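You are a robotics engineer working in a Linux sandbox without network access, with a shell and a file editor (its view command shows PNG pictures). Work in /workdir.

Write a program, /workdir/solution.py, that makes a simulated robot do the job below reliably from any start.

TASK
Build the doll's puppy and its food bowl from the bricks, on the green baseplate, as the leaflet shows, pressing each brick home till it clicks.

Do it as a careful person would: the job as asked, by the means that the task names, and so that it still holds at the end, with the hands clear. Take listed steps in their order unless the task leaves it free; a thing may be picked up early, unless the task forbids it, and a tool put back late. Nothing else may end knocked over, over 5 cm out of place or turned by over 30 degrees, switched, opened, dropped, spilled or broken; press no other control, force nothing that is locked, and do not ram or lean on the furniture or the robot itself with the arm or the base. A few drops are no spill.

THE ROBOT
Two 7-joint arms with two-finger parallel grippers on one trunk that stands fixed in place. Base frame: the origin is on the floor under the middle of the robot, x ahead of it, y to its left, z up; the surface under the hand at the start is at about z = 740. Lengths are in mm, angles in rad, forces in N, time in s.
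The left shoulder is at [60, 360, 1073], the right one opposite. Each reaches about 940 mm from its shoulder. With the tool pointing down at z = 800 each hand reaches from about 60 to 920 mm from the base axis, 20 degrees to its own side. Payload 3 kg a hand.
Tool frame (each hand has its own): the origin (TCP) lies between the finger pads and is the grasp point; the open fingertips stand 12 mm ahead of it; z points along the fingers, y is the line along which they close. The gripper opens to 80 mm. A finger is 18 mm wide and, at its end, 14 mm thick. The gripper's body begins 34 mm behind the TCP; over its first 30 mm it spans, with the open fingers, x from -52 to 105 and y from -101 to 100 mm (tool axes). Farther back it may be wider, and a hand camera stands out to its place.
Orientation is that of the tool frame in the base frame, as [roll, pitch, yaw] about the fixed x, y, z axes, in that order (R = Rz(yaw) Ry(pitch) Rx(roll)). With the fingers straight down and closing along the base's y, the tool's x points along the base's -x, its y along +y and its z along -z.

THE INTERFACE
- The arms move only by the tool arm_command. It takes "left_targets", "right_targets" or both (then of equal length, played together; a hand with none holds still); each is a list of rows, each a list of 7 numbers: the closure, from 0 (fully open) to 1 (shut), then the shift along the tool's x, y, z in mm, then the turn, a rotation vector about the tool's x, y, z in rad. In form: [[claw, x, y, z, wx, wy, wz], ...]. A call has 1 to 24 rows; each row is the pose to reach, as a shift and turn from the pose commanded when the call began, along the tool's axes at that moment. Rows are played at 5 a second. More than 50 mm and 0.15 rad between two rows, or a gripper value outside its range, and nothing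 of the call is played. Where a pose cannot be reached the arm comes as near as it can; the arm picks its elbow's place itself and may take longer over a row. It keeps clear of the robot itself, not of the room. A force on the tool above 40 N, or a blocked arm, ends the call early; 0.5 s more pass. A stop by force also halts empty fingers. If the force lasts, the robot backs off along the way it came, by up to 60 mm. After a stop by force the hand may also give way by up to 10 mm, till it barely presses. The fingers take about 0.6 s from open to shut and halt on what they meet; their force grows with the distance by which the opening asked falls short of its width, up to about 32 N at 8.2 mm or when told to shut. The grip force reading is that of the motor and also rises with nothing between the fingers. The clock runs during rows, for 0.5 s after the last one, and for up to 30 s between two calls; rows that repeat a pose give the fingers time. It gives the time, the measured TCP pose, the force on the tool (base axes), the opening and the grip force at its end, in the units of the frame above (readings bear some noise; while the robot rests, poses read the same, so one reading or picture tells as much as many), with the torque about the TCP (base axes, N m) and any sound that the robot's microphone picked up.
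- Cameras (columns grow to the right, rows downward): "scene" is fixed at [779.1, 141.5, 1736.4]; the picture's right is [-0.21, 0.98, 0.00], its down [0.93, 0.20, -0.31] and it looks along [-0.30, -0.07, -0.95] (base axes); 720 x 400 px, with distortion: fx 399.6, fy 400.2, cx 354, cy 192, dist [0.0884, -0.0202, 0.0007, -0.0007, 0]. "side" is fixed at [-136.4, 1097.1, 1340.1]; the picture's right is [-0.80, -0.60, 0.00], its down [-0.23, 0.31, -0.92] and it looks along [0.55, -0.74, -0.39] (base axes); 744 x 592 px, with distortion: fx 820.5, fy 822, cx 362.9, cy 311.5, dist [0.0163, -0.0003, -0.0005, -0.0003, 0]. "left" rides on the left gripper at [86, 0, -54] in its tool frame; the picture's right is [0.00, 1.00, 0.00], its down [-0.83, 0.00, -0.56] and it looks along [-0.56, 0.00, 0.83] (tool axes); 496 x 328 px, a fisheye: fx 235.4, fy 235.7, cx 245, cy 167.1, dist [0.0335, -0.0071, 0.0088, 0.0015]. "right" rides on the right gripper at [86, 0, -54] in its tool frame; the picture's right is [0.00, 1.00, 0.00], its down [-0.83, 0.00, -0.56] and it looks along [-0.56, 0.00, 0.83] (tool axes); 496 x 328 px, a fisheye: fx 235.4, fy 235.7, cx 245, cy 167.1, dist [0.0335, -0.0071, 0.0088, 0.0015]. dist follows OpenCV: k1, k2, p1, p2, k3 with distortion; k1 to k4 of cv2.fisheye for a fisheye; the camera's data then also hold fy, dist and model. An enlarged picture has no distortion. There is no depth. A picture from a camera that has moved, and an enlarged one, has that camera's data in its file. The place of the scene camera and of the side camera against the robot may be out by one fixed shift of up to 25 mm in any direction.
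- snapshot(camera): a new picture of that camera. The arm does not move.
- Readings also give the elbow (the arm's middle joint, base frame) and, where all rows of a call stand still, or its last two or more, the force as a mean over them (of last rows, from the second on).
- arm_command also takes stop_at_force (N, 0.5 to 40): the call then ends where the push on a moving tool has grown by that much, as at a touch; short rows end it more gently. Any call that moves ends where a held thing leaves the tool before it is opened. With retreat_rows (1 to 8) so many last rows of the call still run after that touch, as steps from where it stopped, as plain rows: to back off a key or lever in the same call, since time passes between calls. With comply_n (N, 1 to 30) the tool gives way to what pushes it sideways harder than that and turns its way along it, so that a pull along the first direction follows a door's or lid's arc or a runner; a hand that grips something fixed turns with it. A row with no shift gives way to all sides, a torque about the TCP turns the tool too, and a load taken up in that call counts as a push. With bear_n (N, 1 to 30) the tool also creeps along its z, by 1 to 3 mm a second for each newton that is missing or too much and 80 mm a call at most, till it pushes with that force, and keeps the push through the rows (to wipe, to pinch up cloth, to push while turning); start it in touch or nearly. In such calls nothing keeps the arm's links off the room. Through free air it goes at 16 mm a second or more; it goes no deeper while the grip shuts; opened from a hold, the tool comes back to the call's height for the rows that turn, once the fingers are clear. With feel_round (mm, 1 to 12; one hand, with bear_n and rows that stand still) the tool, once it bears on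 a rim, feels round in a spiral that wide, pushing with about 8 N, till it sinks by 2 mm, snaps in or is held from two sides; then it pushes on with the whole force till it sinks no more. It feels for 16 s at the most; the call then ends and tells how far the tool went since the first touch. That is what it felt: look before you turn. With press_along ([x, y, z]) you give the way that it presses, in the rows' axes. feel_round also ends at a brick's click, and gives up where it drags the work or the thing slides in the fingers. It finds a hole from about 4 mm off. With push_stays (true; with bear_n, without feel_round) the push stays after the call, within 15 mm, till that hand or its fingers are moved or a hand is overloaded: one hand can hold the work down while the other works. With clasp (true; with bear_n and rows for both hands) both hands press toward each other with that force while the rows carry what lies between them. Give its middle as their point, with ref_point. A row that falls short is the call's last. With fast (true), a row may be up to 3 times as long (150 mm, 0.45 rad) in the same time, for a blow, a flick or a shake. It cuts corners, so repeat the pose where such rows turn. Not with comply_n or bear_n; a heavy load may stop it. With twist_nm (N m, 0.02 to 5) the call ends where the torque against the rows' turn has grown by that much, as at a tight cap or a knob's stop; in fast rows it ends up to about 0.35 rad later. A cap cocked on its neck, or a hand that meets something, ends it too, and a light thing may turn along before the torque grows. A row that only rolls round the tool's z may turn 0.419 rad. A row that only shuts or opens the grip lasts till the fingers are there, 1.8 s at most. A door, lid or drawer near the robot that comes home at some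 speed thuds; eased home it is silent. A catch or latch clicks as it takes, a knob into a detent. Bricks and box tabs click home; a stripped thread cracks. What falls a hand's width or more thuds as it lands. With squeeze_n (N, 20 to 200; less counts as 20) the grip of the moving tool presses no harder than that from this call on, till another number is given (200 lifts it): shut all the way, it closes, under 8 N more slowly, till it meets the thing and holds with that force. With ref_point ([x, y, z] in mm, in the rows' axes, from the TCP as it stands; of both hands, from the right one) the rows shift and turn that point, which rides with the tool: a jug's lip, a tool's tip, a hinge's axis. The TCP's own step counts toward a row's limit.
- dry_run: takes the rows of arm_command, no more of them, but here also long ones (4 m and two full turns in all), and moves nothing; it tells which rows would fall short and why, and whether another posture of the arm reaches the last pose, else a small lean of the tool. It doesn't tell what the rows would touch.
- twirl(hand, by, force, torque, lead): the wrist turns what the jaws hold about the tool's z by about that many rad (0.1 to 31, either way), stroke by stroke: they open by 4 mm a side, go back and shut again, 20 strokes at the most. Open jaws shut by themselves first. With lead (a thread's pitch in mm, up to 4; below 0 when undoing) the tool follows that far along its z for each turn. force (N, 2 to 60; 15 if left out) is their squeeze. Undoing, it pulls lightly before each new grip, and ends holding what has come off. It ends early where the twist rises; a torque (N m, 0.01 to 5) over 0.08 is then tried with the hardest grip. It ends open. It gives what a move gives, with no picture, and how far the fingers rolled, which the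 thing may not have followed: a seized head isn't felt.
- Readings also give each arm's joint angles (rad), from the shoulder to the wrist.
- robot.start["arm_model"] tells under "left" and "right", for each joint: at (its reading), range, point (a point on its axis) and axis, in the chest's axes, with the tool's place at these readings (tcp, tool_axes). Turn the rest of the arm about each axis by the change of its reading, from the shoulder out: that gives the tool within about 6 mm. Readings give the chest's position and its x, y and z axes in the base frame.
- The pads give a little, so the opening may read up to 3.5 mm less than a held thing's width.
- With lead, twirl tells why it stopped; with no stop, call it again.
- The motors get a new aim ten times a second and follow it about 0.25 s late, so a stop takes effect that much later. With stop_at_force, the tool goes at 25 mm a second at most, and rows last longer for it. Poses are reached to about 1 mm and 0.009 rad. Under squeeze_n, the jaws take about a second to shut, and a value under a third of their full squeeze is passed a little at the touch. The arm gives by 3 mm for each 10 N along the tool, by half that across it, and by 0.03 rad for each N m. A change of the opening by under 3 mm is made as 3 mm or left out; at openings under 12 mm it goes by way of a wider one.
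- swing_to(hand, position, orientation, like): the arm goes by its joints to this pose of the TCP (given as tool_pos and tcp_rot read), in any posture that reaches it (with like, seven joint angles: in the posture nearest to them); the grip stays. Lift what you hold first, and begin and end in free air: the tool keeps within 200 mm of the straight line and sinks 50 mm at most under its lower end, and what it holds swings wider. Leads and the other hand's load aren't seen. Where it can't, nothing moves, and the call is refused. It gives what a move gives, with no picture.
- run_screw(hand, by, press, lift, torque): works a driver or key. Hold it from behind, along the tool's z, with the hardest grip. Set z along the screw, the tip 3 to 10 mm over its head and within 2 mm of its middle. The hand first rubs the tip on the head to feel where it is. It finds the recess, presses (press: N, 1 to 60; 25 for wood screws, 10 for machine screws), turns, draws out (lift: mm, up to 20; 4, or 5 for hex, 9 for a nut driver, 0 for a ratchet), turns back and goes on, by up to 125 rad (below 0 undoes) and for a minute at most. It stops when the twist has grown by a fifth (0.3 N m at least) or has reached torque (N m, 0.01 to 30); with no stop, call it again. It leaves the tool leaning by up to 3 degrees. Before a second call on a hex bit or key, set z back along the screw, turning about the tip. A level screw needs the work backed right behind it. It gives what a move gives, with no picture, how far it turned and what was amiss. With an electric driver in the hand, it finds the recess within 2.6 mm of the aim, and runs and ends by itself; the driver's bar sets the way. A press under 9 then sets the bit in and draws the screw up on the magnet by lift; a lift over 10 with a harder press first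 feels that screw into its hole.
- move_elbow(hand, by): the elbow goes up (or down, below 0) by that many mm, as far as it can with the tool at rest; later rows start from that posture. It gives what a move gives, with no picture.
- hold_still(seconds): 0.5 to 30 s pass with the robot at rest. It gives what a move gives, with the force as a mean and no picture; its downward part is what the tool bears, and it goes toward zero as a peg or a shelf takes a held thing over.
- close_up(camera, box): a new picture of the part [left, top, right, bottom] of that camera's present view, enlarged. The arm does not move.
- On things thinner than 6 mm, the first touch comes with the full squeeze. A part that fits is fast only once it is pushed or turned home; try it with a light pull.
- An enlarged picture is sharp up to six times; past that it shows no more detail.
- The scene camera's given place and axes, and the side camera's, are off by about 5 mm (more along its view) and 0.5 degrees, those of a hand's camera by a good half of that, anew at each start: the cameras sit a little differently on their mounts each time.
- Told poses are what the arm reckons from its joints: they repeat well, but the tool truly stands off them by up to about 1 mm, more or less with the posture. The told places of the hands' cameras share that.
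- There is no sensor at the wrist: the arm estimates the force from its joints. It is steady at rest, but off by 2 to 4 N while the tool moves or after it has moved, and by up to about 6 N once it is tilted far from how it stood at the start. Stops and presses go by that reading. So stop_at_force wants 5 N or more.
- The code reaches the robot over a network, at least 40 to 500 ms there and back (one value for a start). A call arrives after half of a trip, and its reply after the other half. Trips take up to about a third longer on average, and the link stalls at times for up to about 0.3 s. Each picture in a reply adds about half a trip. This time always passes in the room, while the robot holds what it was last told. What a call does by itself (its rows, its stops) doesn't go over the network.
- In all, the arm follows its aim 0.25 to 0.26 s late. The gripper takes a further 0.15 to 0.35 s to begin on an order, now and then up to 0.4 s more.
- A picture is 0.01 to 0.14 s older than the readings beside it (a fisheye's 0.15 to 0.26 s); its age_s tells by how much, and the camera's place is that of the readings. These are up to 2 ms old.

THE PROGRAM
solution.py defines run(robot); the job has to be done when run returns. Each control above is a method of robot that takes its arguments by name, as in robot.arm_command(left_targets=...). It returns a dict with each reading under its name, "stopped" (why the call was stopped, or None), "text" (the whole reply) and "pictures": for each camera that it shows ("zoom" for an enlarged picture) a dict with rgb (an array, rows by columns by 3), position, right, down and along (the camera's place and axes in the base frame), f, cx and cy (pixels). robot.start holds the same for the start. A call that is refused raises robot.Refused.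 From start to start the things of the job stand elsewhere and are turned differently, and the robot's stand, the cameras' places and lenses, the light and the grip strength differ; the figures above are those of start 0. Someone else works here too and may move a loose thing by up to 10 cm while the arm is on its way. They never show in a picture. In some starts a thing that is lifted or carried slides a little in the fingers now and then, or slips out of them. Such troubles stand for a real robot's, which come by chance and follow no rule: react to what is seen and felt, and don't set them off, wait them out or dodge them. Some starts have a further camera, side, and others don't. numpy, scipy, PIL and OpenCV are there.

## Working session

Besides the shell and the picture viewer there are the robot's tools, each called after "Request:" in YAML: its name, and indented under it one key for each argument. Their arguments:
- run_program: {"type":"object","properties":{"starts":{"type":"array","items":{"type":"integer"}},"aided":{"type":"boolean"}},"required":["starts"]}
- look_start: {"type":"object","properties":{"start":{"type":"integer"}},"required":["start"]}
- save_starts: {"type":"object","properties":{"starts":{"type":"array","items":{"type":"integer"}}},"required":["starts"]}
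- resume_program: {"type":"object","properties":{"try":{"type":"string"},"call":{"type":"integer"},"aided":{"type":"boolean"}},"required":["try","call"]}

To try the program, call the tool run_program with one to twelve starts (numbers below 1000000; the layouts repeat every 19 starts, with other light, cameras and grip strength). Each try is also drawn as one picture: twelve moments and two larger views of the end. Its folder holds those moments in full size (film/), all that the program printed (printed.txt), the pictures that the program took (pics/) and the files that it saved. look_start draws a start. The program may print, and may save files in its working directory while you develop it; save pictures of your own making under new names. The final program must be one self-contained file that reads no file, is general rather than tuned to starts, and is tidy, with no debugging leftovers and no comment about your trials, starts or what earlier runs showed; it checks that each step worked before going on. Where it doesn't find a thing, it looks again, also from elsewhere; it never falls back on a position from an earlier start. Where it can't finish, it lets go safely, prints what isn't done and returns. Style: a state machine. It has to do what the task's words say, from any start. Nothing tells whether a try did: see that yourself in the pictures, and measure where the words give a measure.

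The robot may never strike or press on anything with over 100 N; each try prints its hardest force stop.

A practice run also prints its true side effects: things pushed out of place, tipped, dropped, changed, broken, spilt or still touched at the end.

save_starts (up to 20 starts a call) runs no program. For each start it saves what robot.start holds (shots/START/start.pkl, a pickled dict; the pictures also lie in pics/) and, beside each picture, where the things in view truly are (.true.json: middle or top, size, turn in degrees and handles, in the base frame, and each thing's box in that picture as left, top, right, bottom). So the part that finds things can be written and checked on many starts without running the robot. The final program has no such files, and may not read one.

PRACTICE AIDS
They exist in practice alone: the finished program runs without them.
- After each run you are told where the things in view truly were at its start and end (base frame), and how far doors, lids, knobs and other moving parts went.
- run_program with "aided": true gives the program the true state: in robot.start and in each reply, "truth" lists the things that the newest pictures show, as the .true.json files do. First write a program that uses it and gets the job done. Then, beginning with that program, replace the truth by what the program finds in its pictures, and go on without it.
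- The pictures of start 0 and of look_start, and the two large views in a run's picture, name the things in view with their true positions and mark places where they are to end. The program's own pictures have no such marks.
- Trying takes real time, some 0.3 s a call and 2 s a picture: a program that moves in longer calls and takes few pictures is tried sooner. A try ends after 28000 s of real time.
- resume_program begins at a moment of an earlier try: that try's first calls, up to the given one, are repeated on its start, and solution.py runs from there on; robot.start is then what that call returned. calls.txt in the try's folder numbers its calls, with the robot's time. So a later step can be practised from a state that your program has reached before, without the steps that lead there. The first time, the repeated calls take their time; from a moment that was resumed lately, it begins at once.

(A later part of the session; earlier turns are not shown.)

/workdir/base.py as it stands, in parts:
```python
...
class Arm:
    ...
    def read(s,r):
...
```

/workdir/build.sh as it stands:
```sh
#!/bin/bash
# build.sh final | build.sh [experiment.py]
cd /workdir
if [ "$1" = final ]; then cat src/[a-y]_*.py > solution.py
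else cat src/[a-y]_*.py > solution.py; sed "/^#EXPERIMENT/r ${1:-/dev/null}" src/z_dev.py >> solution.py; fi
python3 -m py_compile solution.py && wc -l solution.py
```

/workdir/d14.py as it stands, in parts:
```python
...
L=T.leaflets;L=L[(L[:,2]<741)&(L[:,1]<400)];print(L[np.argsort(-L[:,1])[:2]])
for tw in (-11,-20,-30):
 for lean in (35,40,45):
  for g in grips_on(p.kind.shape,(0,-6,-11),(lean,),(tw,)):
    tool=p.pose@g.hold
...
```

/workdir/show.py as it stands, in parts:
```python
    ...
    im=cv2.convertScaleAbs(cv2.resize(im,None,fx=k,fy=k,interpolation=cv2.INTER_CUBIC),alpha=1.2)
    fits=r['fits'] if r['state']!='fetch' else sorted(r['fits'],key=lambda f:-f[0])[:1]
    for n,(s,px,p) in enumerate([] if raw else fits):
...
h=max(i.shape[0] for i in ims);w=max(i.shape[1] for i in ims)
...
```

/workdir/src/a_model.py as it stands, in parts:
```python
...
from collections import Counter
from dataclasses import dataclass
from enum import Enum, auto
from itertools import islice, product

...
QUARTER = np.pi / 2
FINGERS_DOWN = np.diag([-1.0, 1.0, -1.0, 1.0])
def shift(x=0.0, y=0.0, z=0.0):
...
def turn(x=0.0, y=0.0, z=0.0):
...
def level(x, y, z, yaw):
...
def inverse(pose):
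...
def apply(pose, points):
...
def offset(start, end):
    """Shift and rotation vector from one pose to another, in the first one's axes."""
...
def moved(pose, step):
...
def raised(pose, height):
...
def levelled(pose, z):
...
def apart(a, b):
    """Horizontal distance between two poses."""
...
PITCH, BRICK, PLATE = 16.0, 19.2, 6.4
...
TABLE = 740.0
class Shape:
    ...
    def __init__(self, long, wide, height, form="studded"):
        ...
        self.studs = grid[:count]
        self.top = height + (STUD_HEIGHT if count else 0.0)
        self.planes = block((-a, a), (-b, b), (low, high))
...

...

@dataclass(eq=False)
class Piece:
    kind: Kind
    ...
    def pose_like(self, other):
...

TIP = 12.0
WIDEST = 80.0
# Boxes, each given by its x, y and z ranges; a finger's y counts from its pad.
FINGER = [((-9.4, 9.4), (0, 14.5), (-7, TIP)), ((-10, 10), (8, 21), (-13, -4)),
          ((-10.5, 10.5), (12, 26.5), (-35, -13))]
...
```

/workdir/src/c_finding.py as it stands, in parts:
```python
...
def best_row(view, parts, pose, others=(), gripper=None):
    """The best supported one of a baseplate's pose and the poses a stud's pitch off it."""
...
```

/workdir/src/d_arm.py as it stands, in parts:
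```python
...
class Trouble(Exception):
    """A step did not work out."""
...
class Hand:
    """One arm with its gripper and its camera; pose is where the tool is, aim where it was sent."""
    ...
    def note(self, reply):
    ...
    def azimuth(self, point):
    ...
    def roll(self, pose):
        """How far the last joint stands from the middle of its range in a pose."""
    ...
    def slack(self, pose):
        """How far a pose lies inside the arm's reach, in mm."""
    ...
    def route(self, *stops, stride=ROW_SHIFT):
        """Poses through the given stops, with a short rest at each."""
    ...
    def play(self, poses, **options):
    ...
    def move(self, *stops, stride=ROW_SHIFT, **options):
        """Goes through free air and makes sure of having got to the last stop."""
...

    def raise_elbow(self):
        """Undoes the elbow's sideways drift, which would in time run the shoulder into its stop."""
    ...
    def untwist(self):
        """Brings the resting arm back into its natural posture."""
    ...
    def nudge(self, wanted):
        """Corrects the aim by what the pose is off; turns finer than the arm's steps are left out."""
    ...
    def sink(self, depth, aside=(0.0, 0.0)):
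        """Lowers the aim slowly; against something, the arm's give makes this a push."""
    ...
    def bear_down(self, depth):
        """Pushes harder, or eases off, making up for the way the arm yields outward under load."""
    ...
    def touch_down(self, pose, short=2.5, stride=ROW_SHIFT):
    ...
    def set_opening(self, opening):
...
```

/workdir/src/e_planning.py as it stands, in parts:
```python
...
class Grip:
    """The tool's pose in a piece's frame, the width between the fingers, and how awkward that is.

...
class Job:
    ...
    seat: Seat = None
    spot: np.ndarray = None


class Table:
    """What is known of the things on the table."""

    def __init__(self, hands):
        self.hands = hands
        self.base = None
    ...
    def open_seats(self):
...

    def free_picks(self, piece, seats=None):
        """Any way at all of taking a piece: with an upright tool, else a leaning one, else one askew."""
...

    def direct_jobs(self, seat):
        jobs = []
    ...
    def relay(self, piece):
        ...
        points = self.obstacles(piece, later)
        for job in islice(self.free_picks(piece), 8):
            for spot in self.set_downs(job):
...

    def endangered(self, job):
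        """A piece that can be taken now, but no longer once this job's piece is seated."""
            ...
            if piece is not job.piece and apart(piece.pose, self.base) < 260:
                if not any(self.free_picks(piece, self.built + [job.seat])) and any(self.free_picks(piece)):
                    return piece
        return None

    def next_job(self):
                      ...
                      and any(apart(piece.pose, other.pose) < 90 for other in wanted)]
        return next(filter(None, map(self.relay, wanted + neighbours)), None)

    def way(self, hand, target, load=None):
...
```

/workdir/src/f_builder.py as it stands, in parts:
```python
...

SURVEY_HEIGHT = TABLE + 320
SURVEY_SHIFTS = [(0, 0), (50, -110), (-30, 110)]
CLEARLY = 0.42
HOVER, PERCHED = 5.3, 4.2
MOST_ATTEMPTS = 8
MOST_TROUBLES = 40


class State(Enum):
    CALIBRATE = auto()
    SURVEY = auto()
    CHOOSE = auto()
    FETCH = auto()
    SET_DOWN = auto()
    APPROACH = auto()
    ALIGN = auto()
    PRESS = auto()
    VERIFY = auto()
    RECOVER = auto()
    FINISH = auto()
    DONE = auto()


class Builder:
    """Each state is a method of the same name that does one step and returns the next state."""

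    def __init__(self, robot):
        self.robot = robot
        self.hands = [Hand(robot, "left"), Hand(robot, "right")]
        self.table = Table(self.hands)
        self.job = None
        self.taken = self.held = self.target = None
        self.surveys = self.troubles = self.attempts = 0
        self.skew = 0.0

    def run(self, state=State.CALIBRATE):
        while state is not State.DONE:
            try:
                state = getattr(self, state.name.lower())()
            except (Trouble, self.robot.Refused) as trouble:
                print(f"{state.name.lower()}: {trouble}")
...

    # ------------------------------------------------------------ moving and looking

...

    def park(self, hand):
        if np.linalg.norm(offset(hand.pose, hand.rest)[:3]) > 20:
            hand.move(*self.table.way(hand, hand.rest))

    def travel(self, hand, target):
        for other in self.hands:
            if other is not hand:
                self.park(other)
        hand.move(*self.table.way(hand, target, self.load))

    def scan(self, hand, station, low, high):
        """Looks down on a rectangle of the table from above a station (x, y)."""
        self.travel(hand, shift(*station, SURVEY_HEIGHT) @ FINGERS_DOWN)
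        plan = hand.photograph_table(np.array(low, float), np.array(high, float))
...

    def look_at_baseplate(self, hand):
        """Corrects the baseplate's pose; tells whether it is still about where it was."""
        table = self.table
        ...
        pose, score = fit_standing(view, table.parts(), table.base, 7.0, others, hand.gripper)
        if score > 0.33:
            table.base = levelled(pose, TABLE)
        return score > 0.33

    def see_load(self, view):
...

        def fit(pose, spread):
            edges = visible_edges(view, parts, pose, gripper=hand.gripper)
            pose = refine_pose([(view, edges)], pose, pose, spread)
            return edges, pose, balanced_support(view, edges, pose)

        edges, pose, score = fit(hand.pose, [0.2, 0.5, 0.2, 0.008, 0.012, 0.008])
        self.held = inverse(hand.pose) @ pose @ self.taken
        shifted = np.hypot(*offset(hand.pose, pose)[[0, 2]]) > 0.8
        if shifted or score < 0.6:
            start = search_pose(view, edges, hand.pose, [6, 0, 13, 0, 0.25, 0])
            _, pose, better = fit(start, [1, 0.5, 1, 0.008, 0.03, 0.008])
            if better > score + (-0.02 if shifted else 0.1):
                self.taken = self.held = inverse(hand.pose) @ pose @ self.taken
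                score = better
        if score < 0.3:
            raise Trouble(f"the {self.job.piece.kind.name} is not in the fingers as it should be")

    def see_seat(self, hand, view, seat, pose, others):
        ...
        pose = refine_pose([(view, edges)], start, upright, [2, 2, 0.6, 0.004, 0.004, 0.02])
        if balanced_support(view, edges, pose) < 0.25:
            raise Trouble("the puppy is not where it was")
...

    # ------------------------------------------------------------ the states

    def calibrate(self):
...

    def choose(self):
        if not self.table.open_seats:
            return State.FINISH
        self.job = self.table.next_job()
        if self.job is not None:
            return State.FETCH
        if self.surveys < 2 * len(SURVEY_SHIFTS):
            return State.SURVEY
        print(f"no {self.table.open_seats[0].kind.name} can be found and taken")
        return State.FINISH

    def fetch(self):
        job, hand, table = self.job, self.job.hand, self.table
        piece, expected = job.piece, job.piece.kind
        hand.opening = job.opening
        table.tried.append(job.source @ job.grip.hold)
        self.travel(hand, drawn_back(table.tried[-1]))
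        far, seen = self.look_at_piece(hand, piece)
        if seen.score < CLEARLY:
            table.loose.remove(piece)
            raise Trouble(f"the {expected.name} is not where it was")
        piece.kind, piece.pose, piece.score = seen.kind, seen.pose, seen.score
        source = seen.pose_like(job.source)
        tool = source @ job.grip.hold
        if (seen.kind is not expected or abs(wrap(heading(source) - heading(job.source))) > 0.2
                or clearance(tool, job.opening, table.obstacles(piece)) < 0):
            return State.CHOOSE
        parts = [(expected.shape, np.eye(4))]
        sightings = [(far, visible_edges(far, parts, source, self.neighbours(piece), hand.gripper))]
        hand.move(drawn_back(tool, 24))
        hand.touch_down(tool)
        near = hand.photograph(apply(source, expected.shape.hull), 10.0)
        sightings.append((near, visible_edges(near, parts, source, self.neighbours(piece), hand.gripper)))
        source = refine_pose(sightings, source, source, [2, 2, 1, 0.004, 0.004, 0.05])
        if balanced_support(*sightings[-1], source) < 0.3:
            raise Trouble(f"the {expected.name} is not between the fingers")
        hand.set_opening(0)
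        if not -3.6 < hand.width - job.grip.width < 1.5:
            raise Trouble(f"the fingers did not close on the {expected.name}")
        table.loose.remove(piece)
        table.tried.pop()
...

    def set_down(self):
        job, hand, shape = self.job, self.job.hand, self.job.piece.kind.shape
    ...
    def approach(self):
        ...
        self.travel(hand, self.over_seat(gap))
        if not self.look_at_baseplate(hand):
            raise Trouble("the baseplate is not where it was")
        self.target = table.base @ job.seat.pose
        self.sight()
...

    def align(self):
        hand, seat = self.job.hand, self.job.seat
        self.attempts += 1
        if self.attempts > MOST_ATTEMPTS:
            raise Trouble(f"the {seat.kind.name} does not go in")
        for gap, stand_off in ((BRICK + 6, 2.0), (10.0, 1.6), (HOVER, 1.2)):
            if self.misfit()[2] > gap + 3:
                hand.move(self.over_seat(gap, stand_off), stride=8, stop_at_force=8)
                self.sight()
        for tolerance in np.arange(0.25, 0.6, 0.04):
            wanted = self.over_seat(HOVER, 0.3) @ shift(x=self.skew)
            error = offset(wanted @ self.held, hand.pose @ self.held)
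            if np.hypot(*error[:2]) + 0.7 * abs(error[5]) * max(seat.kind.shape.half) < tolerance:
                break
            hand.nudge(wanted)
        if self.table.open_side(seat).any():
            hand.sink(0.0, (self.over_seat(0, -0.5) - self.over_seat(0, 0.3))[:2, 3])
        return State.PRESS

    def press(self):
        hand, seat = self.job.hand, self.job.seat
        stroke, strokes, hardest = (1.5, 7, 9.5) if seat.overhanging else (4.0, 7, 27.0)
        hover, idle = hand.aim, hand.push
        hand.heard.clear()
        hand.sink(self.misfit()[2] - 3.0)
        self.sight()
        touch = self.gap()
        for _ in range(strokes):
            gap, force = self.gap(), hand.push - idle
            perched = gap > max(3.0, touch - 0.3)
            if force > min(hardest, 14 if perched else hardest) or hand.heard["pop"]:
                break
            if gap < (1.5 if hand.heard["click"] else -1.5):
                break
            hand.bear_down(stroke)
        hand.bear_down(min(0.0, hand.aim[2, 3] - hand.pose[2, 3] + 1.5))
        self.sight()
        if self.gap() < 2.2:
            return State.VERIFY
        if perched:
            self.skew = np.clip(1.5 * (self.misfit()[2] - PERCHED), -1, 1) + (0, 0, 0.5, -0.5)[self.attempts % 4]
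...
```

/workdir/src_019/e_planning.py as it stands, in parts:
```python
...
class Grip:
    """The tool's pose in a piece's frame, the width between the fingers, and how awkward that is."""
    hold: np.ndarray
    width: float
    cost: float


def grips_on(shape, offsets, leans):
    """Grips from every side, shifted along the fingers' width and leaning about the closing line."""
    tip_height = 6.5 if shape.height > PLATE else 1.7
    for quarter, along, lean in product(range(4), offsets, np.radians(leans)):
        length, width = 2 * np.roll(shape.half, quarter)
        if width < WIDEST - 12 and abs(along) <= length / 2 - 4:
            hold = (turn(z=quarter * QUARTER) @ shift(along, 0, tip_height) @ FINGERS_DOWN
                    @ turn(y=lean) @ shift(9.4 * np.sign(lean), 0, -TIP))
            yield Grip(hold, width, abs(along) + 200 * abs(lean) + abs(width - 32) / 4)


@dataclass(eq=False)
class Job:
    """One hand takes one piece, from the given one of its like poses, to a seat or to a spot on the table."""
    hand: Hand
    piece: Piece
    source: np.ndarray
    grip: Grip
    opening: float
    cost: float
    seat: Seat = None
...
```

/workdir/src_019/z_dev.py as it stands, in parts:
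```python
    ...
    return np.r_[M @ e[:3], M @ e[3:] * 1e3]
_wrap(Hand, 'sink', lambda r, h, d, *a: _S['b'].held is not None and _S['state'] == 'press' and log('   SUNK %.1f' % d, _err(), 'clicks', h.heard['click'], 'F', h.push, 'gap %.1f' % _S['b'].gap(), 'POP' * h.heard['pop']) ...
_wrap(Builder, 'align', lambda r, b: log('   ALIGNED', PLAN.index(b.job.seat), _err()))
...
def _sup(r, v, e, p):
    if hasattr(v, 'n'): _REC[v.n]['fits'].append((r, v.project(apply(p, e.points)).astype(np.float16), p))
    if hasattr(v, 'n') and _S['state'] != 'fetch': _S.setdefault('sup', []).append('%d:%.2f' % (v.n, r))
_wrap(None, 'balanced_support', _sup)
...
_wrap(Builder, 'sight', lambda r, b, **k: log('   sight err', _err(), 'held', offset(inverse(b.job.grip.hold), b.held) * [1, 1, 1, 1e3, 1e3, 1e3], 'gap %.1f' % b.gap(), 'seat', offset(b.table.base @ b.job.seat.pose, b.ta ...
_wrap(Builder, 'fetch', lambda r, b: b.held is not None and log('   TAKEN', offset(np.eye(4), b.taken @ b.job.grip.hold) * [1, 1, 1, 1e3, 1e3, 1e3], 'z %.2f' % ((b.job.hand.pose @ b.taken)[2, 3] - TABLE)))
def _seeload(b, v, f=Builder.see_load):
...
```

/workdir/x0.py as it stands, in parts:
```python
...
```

```bash
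cd /workdir; python3 - <<'E'
s=open('src/a_model.py').read()
old=s[s.index('FINGER = [('):s.index('PALM = ')]
s=s.replace(old,'''FINGER = [((-9.4, 9.4), (0, 14.5), (-7, TIP)), ((-10, 10), (8, 18), (-13, -5)),
          ((-10, 10), (8, 21), (-13, -9)), ((-10.5, 10.5), (12, 24), (-17, -13)),
          ((-10.5, 10.5), (12, 26.5), (-35, -17))]
''')
open('src/a_model.py','w').write(s)
s=open('d14.py').read()
s=s.replace('(-11,-20,-30)','(0,-6,-11)').replace('(0,-6,-11),(lean','(0,4,8,11),(lean').replace('(35,40,45)','(35,40,45,48)')
open('d14.py','w').write(s)
E
python3 d14.py
```

```text
[937.1  334.08] 11.247962778743158
[[911.   293.5  740.  ]
 [911.28 283.73 740.  ]]
0 35 head -169 [937.91 334.23 756.92] w 31.8 slack 2.3 30.7 [-8.5, -8.5, -8.5]
0 35 head -169 [933.98 333.45 756.92] w 31.8 slack 6.1 34.4 [-6.6, -6.6, -6.6]
0 35 head -169 [930.06 332.67 756.92] w 31.8 slack 9.8 38.2 [-5.9, -5.9, -4.3]
0 35 head -169 [927.12 332.09 756.92] w 31.8 slack 12.6 41.0 [-4.4, -3.9, -3.9]
0 40 head -169 [936.6  333.98 756.93] w 31.8 slack 8.2 39.1 [-7.2, -7.2, -7.2]
0 40 head -169 [932.68 333.19 756.93] w 31.8 slack 11.9 42.8 [-6.2, -5.9, -4.7]
0 40 head -169 [928.76 332.41 756.93] w 31.8 slack 15.6 46.6 [-5.5, -3.9, -3.7]
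0 40 head -169 [925.81 331.83 756.93] w 31.8 slack 18.4 49.4 [-4.4, -3.5, -1.9]
0 45 head -169 [935.3  333.72 756.83] w 31.8 slack 12.1 45.1 [-6.2, -5.9, -5.4]
0 45 head -169 [931.38 332.94 756.83] w 31.8 slack 15.8 48.9 [-5.6, -3.9, -3.9]
0 45 head -169 [927.45 332.16 756.83] w 31.8 slack 19.4 52.6 [-4.8, -3.9, -1.9]
0 45 head -169 [924.51 331.57 756.83] w 31.8 slack 22.2 55.3 [-4.4, -2.6, -1.9]
0 48 head -169 [934.53 333.56 756.72] w 31.8 slack 13.5 47.6 [np.float64(-0.9), np.float64(-0.9), np.float64(-0.9)]
0 48 head -169 [930.6  332.78 756.72] w 31.8 slack 17.1 51.3 [np.float64(-0.9), np.float64(-0.9), np.float64(-0.9)]
0 48 head -169 [926.68 332.   756.72] w 31.8 slack 20.8 55.0 [np.float64(-0.9), np.float64(-0.9), np.float64(-0.9)]
0 48 head -169 [923.74 331.42 756.72] w 31.8 slack 23.6 57.8 [np.float64(-0.9), np.float64(-0.9), np.float64(-0.9)]
-6 35 head -175 [937.92 334.15 756.92] w 33.0 slack 3.4 32.3 [-5.8, -5.3, -4.8]
-6 35 head -175 [933.99 333.37 756.92] w 33.0 slack 7.2 36.1 [-5.8, -5.7, -3.7]
-6 35 head -175 [930.07 332.59 756.92] w 33.0 slack 10.9 39.9 [-4.0, -3.5, -3.1]
-6 35 head -175 [927.13 332.   756.92] w 33.0 slack 13.7 42.7 [-4.3, -2.0, -1.8]
-6 40 head -175 [936.59 334.03 756.93] w 33.0 slack 9.1 40.6 [-5.8, -5.3, -3.8]
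-6 40 head -175 [932.67 333.25 756.93] w 33.0 slack 12.8 44.4 [-5.5, -3.6, -3.6]
-6 40 head -175 [928.75 332.47 756.93] w 33.0 slack 16.5 48.1 [-4.0, -2.9, -1.5]
-6 40 head -175 [925.81 331.88 756.93] w 33.0 slack 19.3 50.9 [-4.3, -1.1, -1.0]
-6 45 head -175 [935.27 333.91 756.83] w 33.0 slack 12.6 46.3 [-6.1, -3.9, -3.6]
-6 45 head -175 [931.35 333.13 756.83] w 33.0 slack 16.3 50.0 [-4.8, -3.0, -1.1]
-6 45 head -175 [927.43 332.35 756.83] w 33.0 slack 20.0 53.7 [-4.0, -2.0, -1.5]
-6 45 head -175 [924.48 331.76 756.83] w 33.0 slack 22.7 56.5 [-3.9, -0.9, 0.1]
-6 48 head -175 [934.49 333.83 756.72] w 33.0 slack 13.6 48.5 [np.float64(-0.9), np.float64(-0.9), np.float64(-0.9)]
-6 48 head -175 [930.56 333.05 756.72] w 33.0 slack 17.3 52.2 [np.float64(-0.9), np.float64(-0.9), np.float64(-0.9)]
-6 48 head -175 [926.64 332.27 756.72] w 33.0 slack 21.0 55.9 [np.float64(-0.9), np.float64(-0.9), np.float64(-0.9)]
-6 48 head -175 [923.7  331.69 756.72] w 33.0 slack 23.7 58.6 [np.float64(-0.9), np.float64(-0.9), np.float64(-0.9)]
-11 35 head -180 [937.92 334.08 756.92] w 34.3 slack 3.8 32.9 [-5.7, -5.2, -3.2]
-11 35 head -180 [934.   333.3  756.92] w 34.3 slack 7.6 36.7 [-4.1, -3.6, -3.6]
-11 35 head -180 [930.08 332.52 756.92] w 34.3 slack 11.3 40.5 [-4.1, -1.8, -1.6]
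-11 35 head -180 [927.13 331.93 756.92] w 34.3 slack 14.1 43.3 [-4.1, -1.2, -0.1]
-11 40 head -180 [936.59 334.07 756.93] w 34.3 slack 9.4 41.2 [-5.6, -4.0, -3.2]
-11 40 head -180 [932.67 333.29 756.93] w 34.3 slack 13.1 44.9 [-3.3, -2.8, -1.0]
-11 40 head -180 [928.75 332.51 756.93] w 34.3 slack 16.8 48.6 [-4.1, -0.8, -0.8]
-11 40 head -180 [925.8  331.93 756.93] w 34.3 slack 19.6 51.5 [-2.9, -1.2, 0.8]
-11 45 head -180 [935.27 334.07 756.83] w 34.3 slack 12.7 46.7 [-5.2, -2.1, -1.4]
-11 45 head -180 [931.34 333.29 756.83] w 34.3 slack 16.4 50.4 [-3.3, -2.4, -0.8]
-11 45 head -180 [927.42 332.51 756.83] w 34.3 slack 20.1 54.1 [-3.6, -0.6, 0.4]
-11 45 head -180 [924.48 331.92 756.83] w 34.3 slack 22.8 56.9 [-1.5, -1.2, 0.8]
-11 48 head -180 [934.48 334.06 756.72] w 34.3 slack 13.6 48.7 [np.float64(-0.9), np.float64(-0.9), np.float64(-0.9)]
-11 48 head -180 [930.55 333.28 756.72] w 34.3 slack 17.3 52.4 [np.float64(-0.9), np.float64(-0.9), np.float64(-0.9)]
-11 48 head -180 [926.63 332.5  756.72] w 34.3 slack 20.9 56.1 [np.float64(-0.9), np.float64(-0.9), np.float64(-0.9)]
-11 48 head -180 [923.69 331.92 756.72] w 34.3 slack 23.7 58.8 [np.float64(-0.9), np.float64(-0.9), np.float64(-0.9)]
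```

```bash
cd /workdir; cp src_019/e_planning.py /tmp/e_old.py; python3 - <<'E'
def sub(path, old, new):
    s=open(path).read(); assert s.count(old)==1, (path, old, s.count(old))
    open(path,'w').write(s.replace(old,new))
def between(path, a, b, new):
    s=open(path).read(); i=s.index(a); j=s.index(b,i)
    open(path,'w').write(s[:i]+new+s[j:])
P='src/e_planning.py'
between(P,'''    """The tool's pose in a piece's frame''','@dataclass(eq=False)\nclass Job','''    """The tool's pose in a piece's frame, the width between the fingers, and how awkward that is."""
    hold: np.ndarray
    width: float
    cost: float


def tip_height(shape):
    """How far over a piece's underside the fingertips end."""
    return 6.5 if shape.height > PLATE else 1.7


def leaning(lean):
    """The tool's pose, leaning about the closing line, whose fingertips come down to the origin."""
    return FINGERS_DOWN @ turn(y=lean) @ shift(FINGER_HALF * np.sign(lean), 0, -TIP)


def grips_on(shape, offsets, leans):
    """Grips on parallel sides, shifted along the fingers' width and leaning."""
    for quarter, along, lean in product(range(0, 4, 2 if shape.sloped else 1), offsets, np.radians(leans)):
        length, width = 2 * np.roll(shape.half, quarter)
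        if width < WIDEST - 12 and abs(along) <= length / 2 - 4:
            hold = turn(z=quarter * QUARTER) @ shift(along, 0, tip_height(shape)) @ leaning(lean)
            yield Grip(hold, width, abs(along) + 200 * abs(lean) + abs(width - 32) / 4)


''')
sub('src/a_model.py','''TIP = 12.0
WIDEST = 80.0
''','''TIP, FINGER_HALF, WIDEST = 12.0, 9.4, 80.0
''')
sub('src/a_model.py','FINGER = [((-9.4, 9.4), (0','FINGER = [((-FINGER_HALF, FINGER_HALF), (0')
sub(P,'''    spot: np.ndarray = None

''','''    spot: np.ndarray = None
    sliding: bool = False

    @property
    def tool(self):
        return self.source @ self.grip.hold

''')
between(P,'    def free_picks(','    def direct_jobs','''    def free_picks(self, piece, points):
        """Any way at all of taking a piece; a leaning tool is tried only where an upright one fails."""
        for leans in ((0,), (-12, 12, -24, 24), (30, 35, 39, 42, 45)):
            grips = [(grip, grip.cost) for grip in grips_on(piece.kind.shape, (0, -11, 11, -27, 27), leans)]
            jobs = [job for hand in self.hands for job in self.picks(hand, piece, grips, points)]
            yield from sorted(jobs, key=lambda job: job.cost)

''')
sub(P,'islice(self.free_picks(piece), 8)','islice(self.free_picks(piece, self.obstacles(piece)), 8)')
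sub(P,'''                if not any(self.free_picks(piece, self.built + [job.seat])) and any(self.free_picks(piece)):
                    return piece
''','''                later, now = self.obstacles(piece, self.built + [job.seat]), self.obstacles(piece)
                if not any(self.free_picks(piece, later)) and any(self.free_picks(piece, now)):
                    return piece
''')
sub(P,'''    def endangered(self, job):''','''    def slide(self, piece):
        """A job that drags a piece under the shut fingertips to where it can be gripped."""
        shape, points = piece.kind.shape, self.obstacles(piece)
        low = points[points[:, 2] < TABLE + shape.top + 5]
        centre = apply(piece.pose, np.r_[shape.crown, shape.top])
        for lean, hand, veer in product(np.radians((0, 25, 42)), self.hands, (0, -0.4, 0.4, -0.8, 0.8, -1.5, 1.5)):
            inward = hand.azimuth(centre) + np.pi
            tool = level(*centre, inward) @ leaning(lean)
            steps = [shift(*length * turn(z=inward + veer)[:3, 0]) for length in range(0, 70, 10)]
            if (all(hand.slack(step @ tool) > 4 and clearance(step @ tool, 0, points) > 3 for step in steps)
                    and all((np.abs(apply(inverse(step @ piece.pose), low)[:, :2]) > shape.half + 1).any(1).all()
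                            for step in steps[1:])
                    and any(self.free_picks(Piece(piece.kind, steps[-1] @ piece.pose), points))):
                grip = Grip(inverse(piece.pose) @ tool, 0.0, 0.0)
                return Job(hand, piece, piece.pose, grip, 0.0, 0.0, spot=steps[-1] @ piece.pose, sliding=True)
        return None

    def endangered(self, job):''')
sub(P,'''        return next(filter(None, map(self.relay, wanted + neighbours)), None)
''','''        moves = chain(map(self.relay, wanted + neighbours), map(self.slide, wanted))
        return next(filter(None, moves), None)
''')
sub('src/a_model.py','from itertools import islice, product','from itertools import chain, islice, product')
sub('src/a_model.py','''        self.top = height''','''        self.crown = self.studs.mean(0) if count else np.zeros(2)
        self.top = height''')

B='src/f_builder.py'
between(B,'SURVEY_HEIGHT =','    # ------------------------------------------------------------ moving','''SURVEY_HEIGHT = TABLE + 320
SURVEY_SHIFTS = [(0, 0), (50, -110), (-30, 110)]
CLEARLY = 0.42
HOVER, PERCHED = 5.3, 4.2
MOST_ATTEMPTS = 6
MOST_TROUBLES = 40


class State(Enum):
    CALIBRATE = auto()
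    SURVEY = auto()
    CHOOSE = auto()
    REACH = auto()
    SLIDE = auto()
    GRASP = auto()
    SET_DOWN = auto()
    APPROACH = auto()
    ALIGN = auto()
    PRESS = auto()
    RELEASE = auto()
    VERIFY = auto()
    TAMP = auto()
    RECOVER = auto()
    FINISH = auto()
    DONE = auto()


class Builder:
    """Each state is a method of the same name that does one step and returns the next state."""

    def __init__(self, robot):
        self.robot, self.heard = robot, Counter()
        self.hands = [Hand(robot, side, self.heard) for side in ("left", "right")]
        self.table = Table(self.hands)
        self.job = self.sighting = None
        self.taken = self.held = self.target = None
        self.surveys = self.troubles = self.attempts = self.tamps = 0
        self.joints_before = None
        self.skew = 0.0

    def run(self, state=State.CALIBRATE):
        while state is not State.DONE:
            try:
                state = getattr(self, state.name.lower())()
            except (Trouble, self.robot.Refused) as trouble:
                print(f"{state.name.lower()}: {trouble}")
                self.troubles += 1
                state = State.FINISH if self.troubles > MOST_TROUBLES + 3 else State.RECOVER

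    @property
    def joints(self):
        """How many pieces are fast: each clicks as it goes home and pops if it comes loose."""
        return self.heard["click"] - self.heard["pop"]

    @property
    def clicked(self):
        """Whether the piece in work has clicked home."""
        return self.joints_before is not None and self.joints > self.joints_before

    @property
    def all_fast(self):
        """Whether it has, and so has anything that came loose under it and can be pressed through it."""
        return self.clicked and (self.job.seat.overhanging or self.joints > len(self.table.built))

''')
between(B,'    def park(','    def scan(','''    def park(self, hand):
        if np.linalg.norm(offset(hand.pose, hand.rest)[:3]) > 20:
            hand.move(*self.table.way(hand, hand.rest, self.load))
        hand.untwist()

    def travel(self, hand, target):
        for other in self.hands:
            if other is not hand or hand.elbow_drift > 1.2:
                self.park(other)
        hand.move(*self.table.way(hand, target, self.load))
        hand.raise_elbow()

''')
sub(B,'''        if score > 0.33:
            table.base = levelled(pose, TABLE)
        return score > 0.33
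''','''        if score < CLEARLY or apart(best_row(view, table.parts(), pose, others, hand.gripper), pose) > 1:
            raise Trouble("the baseplate is not where it was")
        table.base = levelled(pose, TABLE)
''')
sub(B,'''"""Corrects the baseplate's pose; tells whether it is still about where it was."""''','''"""Corrects the baseplate's pose, which must be about what it was."""''')
sub(B,'''        if not self.look_at_baseplate(hand):
            raise Trouble("the baseplate is not where it was")
''','''        self.look_at_baseplate(hand)
''')
between(B,'        def fit(pose, spread):','        if score < 0.3:','''        def fit(pose, spread):
            edges = visible_edges(view, parts, pose, self.table.bodies(), hand.gripper)
            pose = refine_pose([(view, edges)], pose, pose, spread)
            return edges, pose, balanced_support(view, edges, pose)

        edges, pose, score = fit(hand.pose, [0.2, 0.5, 0.2, 0.008, 0.012, 0.008])
        self.held = inverse(hand.pose) @ pose @ self.taken
        shifted = np.hypot(*offset(hand.pose, pose)[[0, 2]]) > 0.8
        if shifted or score < 0.6:
            start = search_pose(view, edges, hand.pose, [6, 0, 13, 0, 0.25, 0])
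            _, slid, better = fit(start, [1, 0.5, 1, 0.008, 0.03, 0.008])
            close = np.linalg.norm(offset(pose, slid) * [1, 1, 1, 40, 40, 40]) < 3
            if better - score > (0.1 if not shifted else -0.02 if close else 0.06):
                self.taken = self.held = inverse(hand.pose) @ slid @ self.taken
                score = better
''')
sub(B,'if balanced_support(view, edges, pose) < 0.25:','if balanced_support(view, edges, pose) < 0.36:')
sub(B,'''    # ------------------------------------------------------------ the states
''','''    def pressure(self):
        """The stroke (mm) and the greatest force (N) for the seat; more would lever an overhang off."""
        return (1.5, 9.5) if self.job.seat.overhanging else (4.0, 27.0)

    # ------------------------------------------------------------ the states
''')
between(B,'    def choose(self):','    def set_down(self):','''    def choose(self):
        self.joints_before = None
        if not self.table.open_seats or self.troubles > MOST_TROUBLES:
            return State.FINISH
        self.job = self.table.next_job()
        if self.job is not None:
            return State.REACH
        if self.surveys < 2 * len(SURVEY_SHIFTS):
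            return State.SURVEY
        print(f"no {self.table.open_seats[0].kind.name} can be found and taken")
        return State.FINISH

    def reach(self):
        job, hand, table = self.job, self.job.hand, self.table
        piece, expected, planned = job.piece, job.piece.kind, job.source
        hand.opening = job.opening
        table.tried.append(job.tool)
        self.travel(hand, drawn_back(job.tool))
        view, seen = self.look_at_piece(hand, piece)
        if seen.score < CLEARLY:
            table.loose.remove(piece)
            raise Trouble(f"the {expected.name} is not where it was")
        piece.kind, piece.pose, piece.score = seen.kind, seen.pose, seen.score
        job.source = seen.pose_like(planned)
        if (seen.kind is not expected or np.linalg.norm(offset(planned, job.source)[3:]) > 0.2
                or clearance(job.tool, job.opening, table.obstacles(piece)) < 0):
            return State.CHOOSE
        self.sighting = view, self.edges_of(piece, view, job.source)
        hand.move(drawn_back(job.tool, 24))
        return State.SLIDE if job.sliding else State.GRASP

    def slide(self):
        job, hand = self.job, self.job.hand
        hand.touch_down(raised(job.tool, 1.5), stride=6)
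        hand.sink(3.5)
        hand.play(hand.route(raised(job.spot @ job.grip.hold, -2.0), stride=5))
        hand.move(raised(hand.pose, 10), drawn_back(raised(hand.pose, 10)))
        self.table.loose.remove(job.piece)
        self.rescan(hand, job.spot)
        self.troubles += 1
        return State.CHOOSE

    def grasp(self):
        job, hand, kind = self.job, self.job.hand, self.job.piece.kind
        hand.touch_down(job.tool)
        view = hand.photograph(apply(job.source, kind.shape.hull), 10.0)
        edges = self.edges_of(job.piece, view, job.source)
        start = search_pose(view, edges, job.source, [2.4, 2.4, 0, 0, 0, 0], 0.4)
        source = refine_pose([self.sighting, (view, edges)], start, job.source, [2, 2, 1, 0.004, 0.004, 0.05])
        if balanced_support(view, edges, source) < 0.3:
            raise Trouble(f"the {kind.name} is not between the fingers")
        hand.set_opening(0)
        if not -3.6 < hand.width - job.grip.width < 1.5:
            raise Trouble(f"the fingers did not close on the {kind.name}")
        self.table.loose.remove(job.piece)
        self.table.tried.pop()
        unsquared = offset(hand.pose, source @ job.grip.hold)
        self.taken = self.held = moved(np.eye(4), unsquared * [1, 0, 1, 0, 1, 0]) @ inverse(job.grip.hold)
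        self.attempts, self.tamps, self.skew = 0, 0, 0.0
        return State.APPROACH if job.seat else State.SET_DOWN

''')
sub(B,'''    def look_at_baseplate(''','''    def edges_of(self, piece, view, pose):
        parts = [(piece.kind.shape, np.eye(4))]
        return visible_edges(view, parts, pose, self.neighbours(piece), self.job.hand.gripper)

    def look_at_baseplate(''')
s=open(B).read(); i=s.index('    def align(self):')
open(B,'w').write(s[:i]+'''    def align(self):
        hand, seat = self.job.hand, self.job.seat
        self.attempts += 1
        if self.attempts > MOST_ATTEMPTS:
            raise Trouble(f"the {seat.kind.name} does not go in")
        for gap, stand_off in ((BRICK + 6, 2.0), (10.0, 1.6), (HOVER, 1.2)):
            if self.misfit()[2] > gap + 3:
                hand.touch_down(self.over_seat(gap, stand_off), stride=8)
                self.sight()
        for tolerance in np.arange(0.25, 0.6, 0.04):
            wanted = self.over_seat(HOVER + max(0.0, self.skew / 1.5), 0.3) @ shift(x=self.skew)
            error = offset(wanted @ self.held, hand.pose @ self.held)
            if np.hypot(*error[:2]) + 0.7 * abs(error[5]) * max(seat.kind.shape.half) < tolerance:
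                break
            hand.nudge(wanted)
        if self.table.open_side(seat).any():
            hand.sink(0.0, (self.over_seat(0, -0.5) - self.over_seat(0, 0.3))[:2, 3])
        return State.PRESS

    def press(self):
        hand = self.job.hand
        stroke, hardest = self.pressure()
        hover, idle, pops = hand.aim, hand.push, self.heard["pop"]
        self.joints_before = self.joints
        hand.sink(self.misfit()[2] - 3.0)
        self.sight()
        touch = self.gap()
        for _ in range(7):
            gap, force = self.gap(), hand.push - idle
            perched = gap > max(3.0, touch - 0.3)
            if force > min(hardest, 14 if perched else hardest) or self.heard["pop"] > pops:
                break
            if gap < (1.5 if self.all_fast else -1.5):
                break
            hand.bear_down(stroke)
        hand.bear_down(min(0.0, hand.aim[2, 3] - hand.pose[2, 3] + 1.5))
        self.sight()
        if self.clicked or abs(self.gap()) < 2.2:
            return State.RELEASE
        if perched:
            self.skew = np.clip(1.5 * (self.misfit()[2] - PERCHED), -self.attempts, self.attempts)
            self.skew += (0, 0, 0.5, -0.5)[self.attempts % 4]
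        hand.sink(hand.aim[2, 3] - hover[2, 3])
        self.sight()
        return State.ALIGN

    def release(self):
        hand = self.job.hand
        hand.set_opening(self.job.grip.width + RELEASE)
        self.held = None
        hand.move(raised(hand.pose, 34), stride=12)
        return State.VERIFY

    def verify(self):
        hand, table, seat = self.job.hand, self.table, self.job.seat
        shape = seat.kind.shape
        view = hand.photograph(np.vstack([apply(raised(self.target, up), shape.hull) for up in (0, -BRICK)]), 14.0)
        self.target = self.see_seat(hand, view, seat, self.target, [(shape, self.target)])
        edges = visible_edges(view, [(shape, np.eye(4))], self.target, table.bodies(), hand.gripper)
        pose = refine_pose([(view, edges)], self.target, self.target, [1, 1, 1, 0.01, 0.01, 0.02], 1.5)
        error = np.linalg.norm(offset(self.target, pose)[:3]) if balanced_support(view, edges, pose) > 0.3 else np.inf
        if not self.all_fast and error < 4 and self.tamps < 2:
            return State.TAMP
        if error > 1.5:
            raise Trouble(f"the {seat.kind.name} does not sit on its seat")
        if not self.clicked:
            print(f"the {seat.kind.name} sits on its seat, but no click was heard")
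        table.base = levelled(self.target @ inverse(seat.pose), TABLE)
        table.built.append(seat)
        self.surveys = 0
        return State.CHOOSE

    def tamp(self):
        """Presses a piece that is on its seat, but not yet fast, with the shut fingers."""
        hand, shape = self.job.hand, self.job.seat.kind.shape
        stroke, hardest = self.pressure()
        self.tamps += 1
        above = hand.pose
        on_top = self.target @ shift(*shape.crown, shape.top - tip_height(shape)) @ self.job.grip.hold
        hand.set_opening(0)
        hand.touch_down(raised(on_top, 2.0), stride=6)
        idle = hand.push
        for _ in range(9):
            if self.all_fast or hand.push - idle > hardest:
                break
            hand.bear_down(min(stroke, 2.5))
        hand.move(above, stride=6)
        hand.set_opening(self.job.grip.width + RELEASE)
        return State.VERIFY

    def recover(self):
        for hand in self.hands:
            hand.come_to_rest()
        if self.job is None:
            return State.SURVEY
        job, hand = self.job, self.job.hand
        holding = self.held is not None and hand.width > job.grip.width - 9 and not self.clicked
        if not holding and hand.opening == 0 and not job.sliding:
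            hand.set_opening(max(job.grip.width, hand.width) + RELEASE)
        if not holding:
            self.held = None
        if self.clicked and job.seat in self.table.open_seats:
            self.table.built.append(job.seat)
        self.joints_before = None
        if hand.pose[2, 3] < SURVEY_HEIGHT - 60:
            hand.move(raised(hand.pose, 35) if holding else drawn_back(raised(hand.pose, 3), 32))
        self.rescan(hand, hand.pose)
        if not holding:
            return State.SURVEY if self.table.missing() else State.CHOOSE
        return State.APPROACH if job.seat and self.attempts < 3 else State.SET_DOWN

    def finish(self):
        for hand in self.hands:
            with suppress(Trouble, self.robot.Refused):
                if self.held is not None and hand is self.job.hand:
                    hand.touch_down(raised(hand.pose, TABLE - hand.pose[2, 3]), np.inf, stride=2.5)
                    hand.set_opening(hand.width + RELEASE)
                    self.held = None
                    hand.move(drawn_back(hand.pose))
            with suppress(Trouble, self.robot.Refused):
                self.park(hand)
        for seat in self.table.open_seats:
            print(f"not done: step {seat.step}, {seat.kind.name}")
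        if self.joints < len(self.table.built):
            print(f"not done: {len(self.table.built) - self.joints} of the pieces did not click home")
        return State.DONE


def run(robot):
    Builder(robot).run()
''')
sub('src/a_model.py','from dataclasses import','from contextlib import suppress\nfrom dataclasses import')
sub('src/d_arm.py','''    def raise_elbow(self):''','''    def come_to_rest(self):
        self.note(self.robot.hold_still(seconds=0.5))
        self.aim = self.pose

    def raise_elbow(self):''')

Z='src/z_dev.py'
sub(Z,"_S['state'] == 'press' and log('   SUNK %.1f' % d, _err(), 'clicks', h.heard['click'], 'F', h.push, 'gap %.1f' % _S['b'].gap(), 'POP' * h.heard['pop'])","_S['state'] == 'press' and log('   SUNK %.1f' % d, _err(), 'clicks', max(0, _S['b'].joints - _S['b'].joints_before), 'F', h.push, 'gap %.1f' % _S['b'].gap())")
sub(Z,"_S['state'] != 'fetch'","_S['state'] != 'reach'")
sub(Z,"_wrap(Builder, 'fetch',","_wrap(Builder, 'grasp',")
sub('show.py',"r['state']!='fetch'","r['state'] not in('fetch','reach')")
E
python3 d12.py 18; ./build.sh x0.py
```

```text
missing [] 20 leaflet 1891 clutter 748 [691.39  88.42]
l0:c50/g4 r1:c45/g0 l2:c44/g0 r3:c44/g0 l4:c87/g0 l RELAY yellow 2x2 tile:c136/g53 l5:c52/g4 l6:c46/g0 l RELAY orange sloped brick:c179/g95 l7:c43/g0 r8:c47/g0 l RELAY brown 2x2 tile:c0/g0 l9:c127/g38 r10:c52/g0 l11:c54/g4 l12:c40/g0 r13:c79/g8 l14:c45/g4 r15:c45/g0 l16:c41/g4 l17:c76/g4 r18:c116/g35 l19:c48/g0
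1784 solution.py
```

```bash
cd /workdir; python3 - <<'E'
B='src/f_builder.py';s=open(B).read()
s=s.replace("if self.clicked or abs(self.gap()) < 2.2:","if self.all_fast or abs(self.gap()) < 2.2:")
s=s.replace("job.grip.width - 9 and not self.clicked","job.grip.width - 9 and not self.all_fast").replace("if self.clicked and job.seat in self.table.open_seats:","if self.all_fast and job.seat in self.table.open_seats:")
open(B,'w').write(s)
E
./build.sh x0.py
```

```text
1784 solution.py
```

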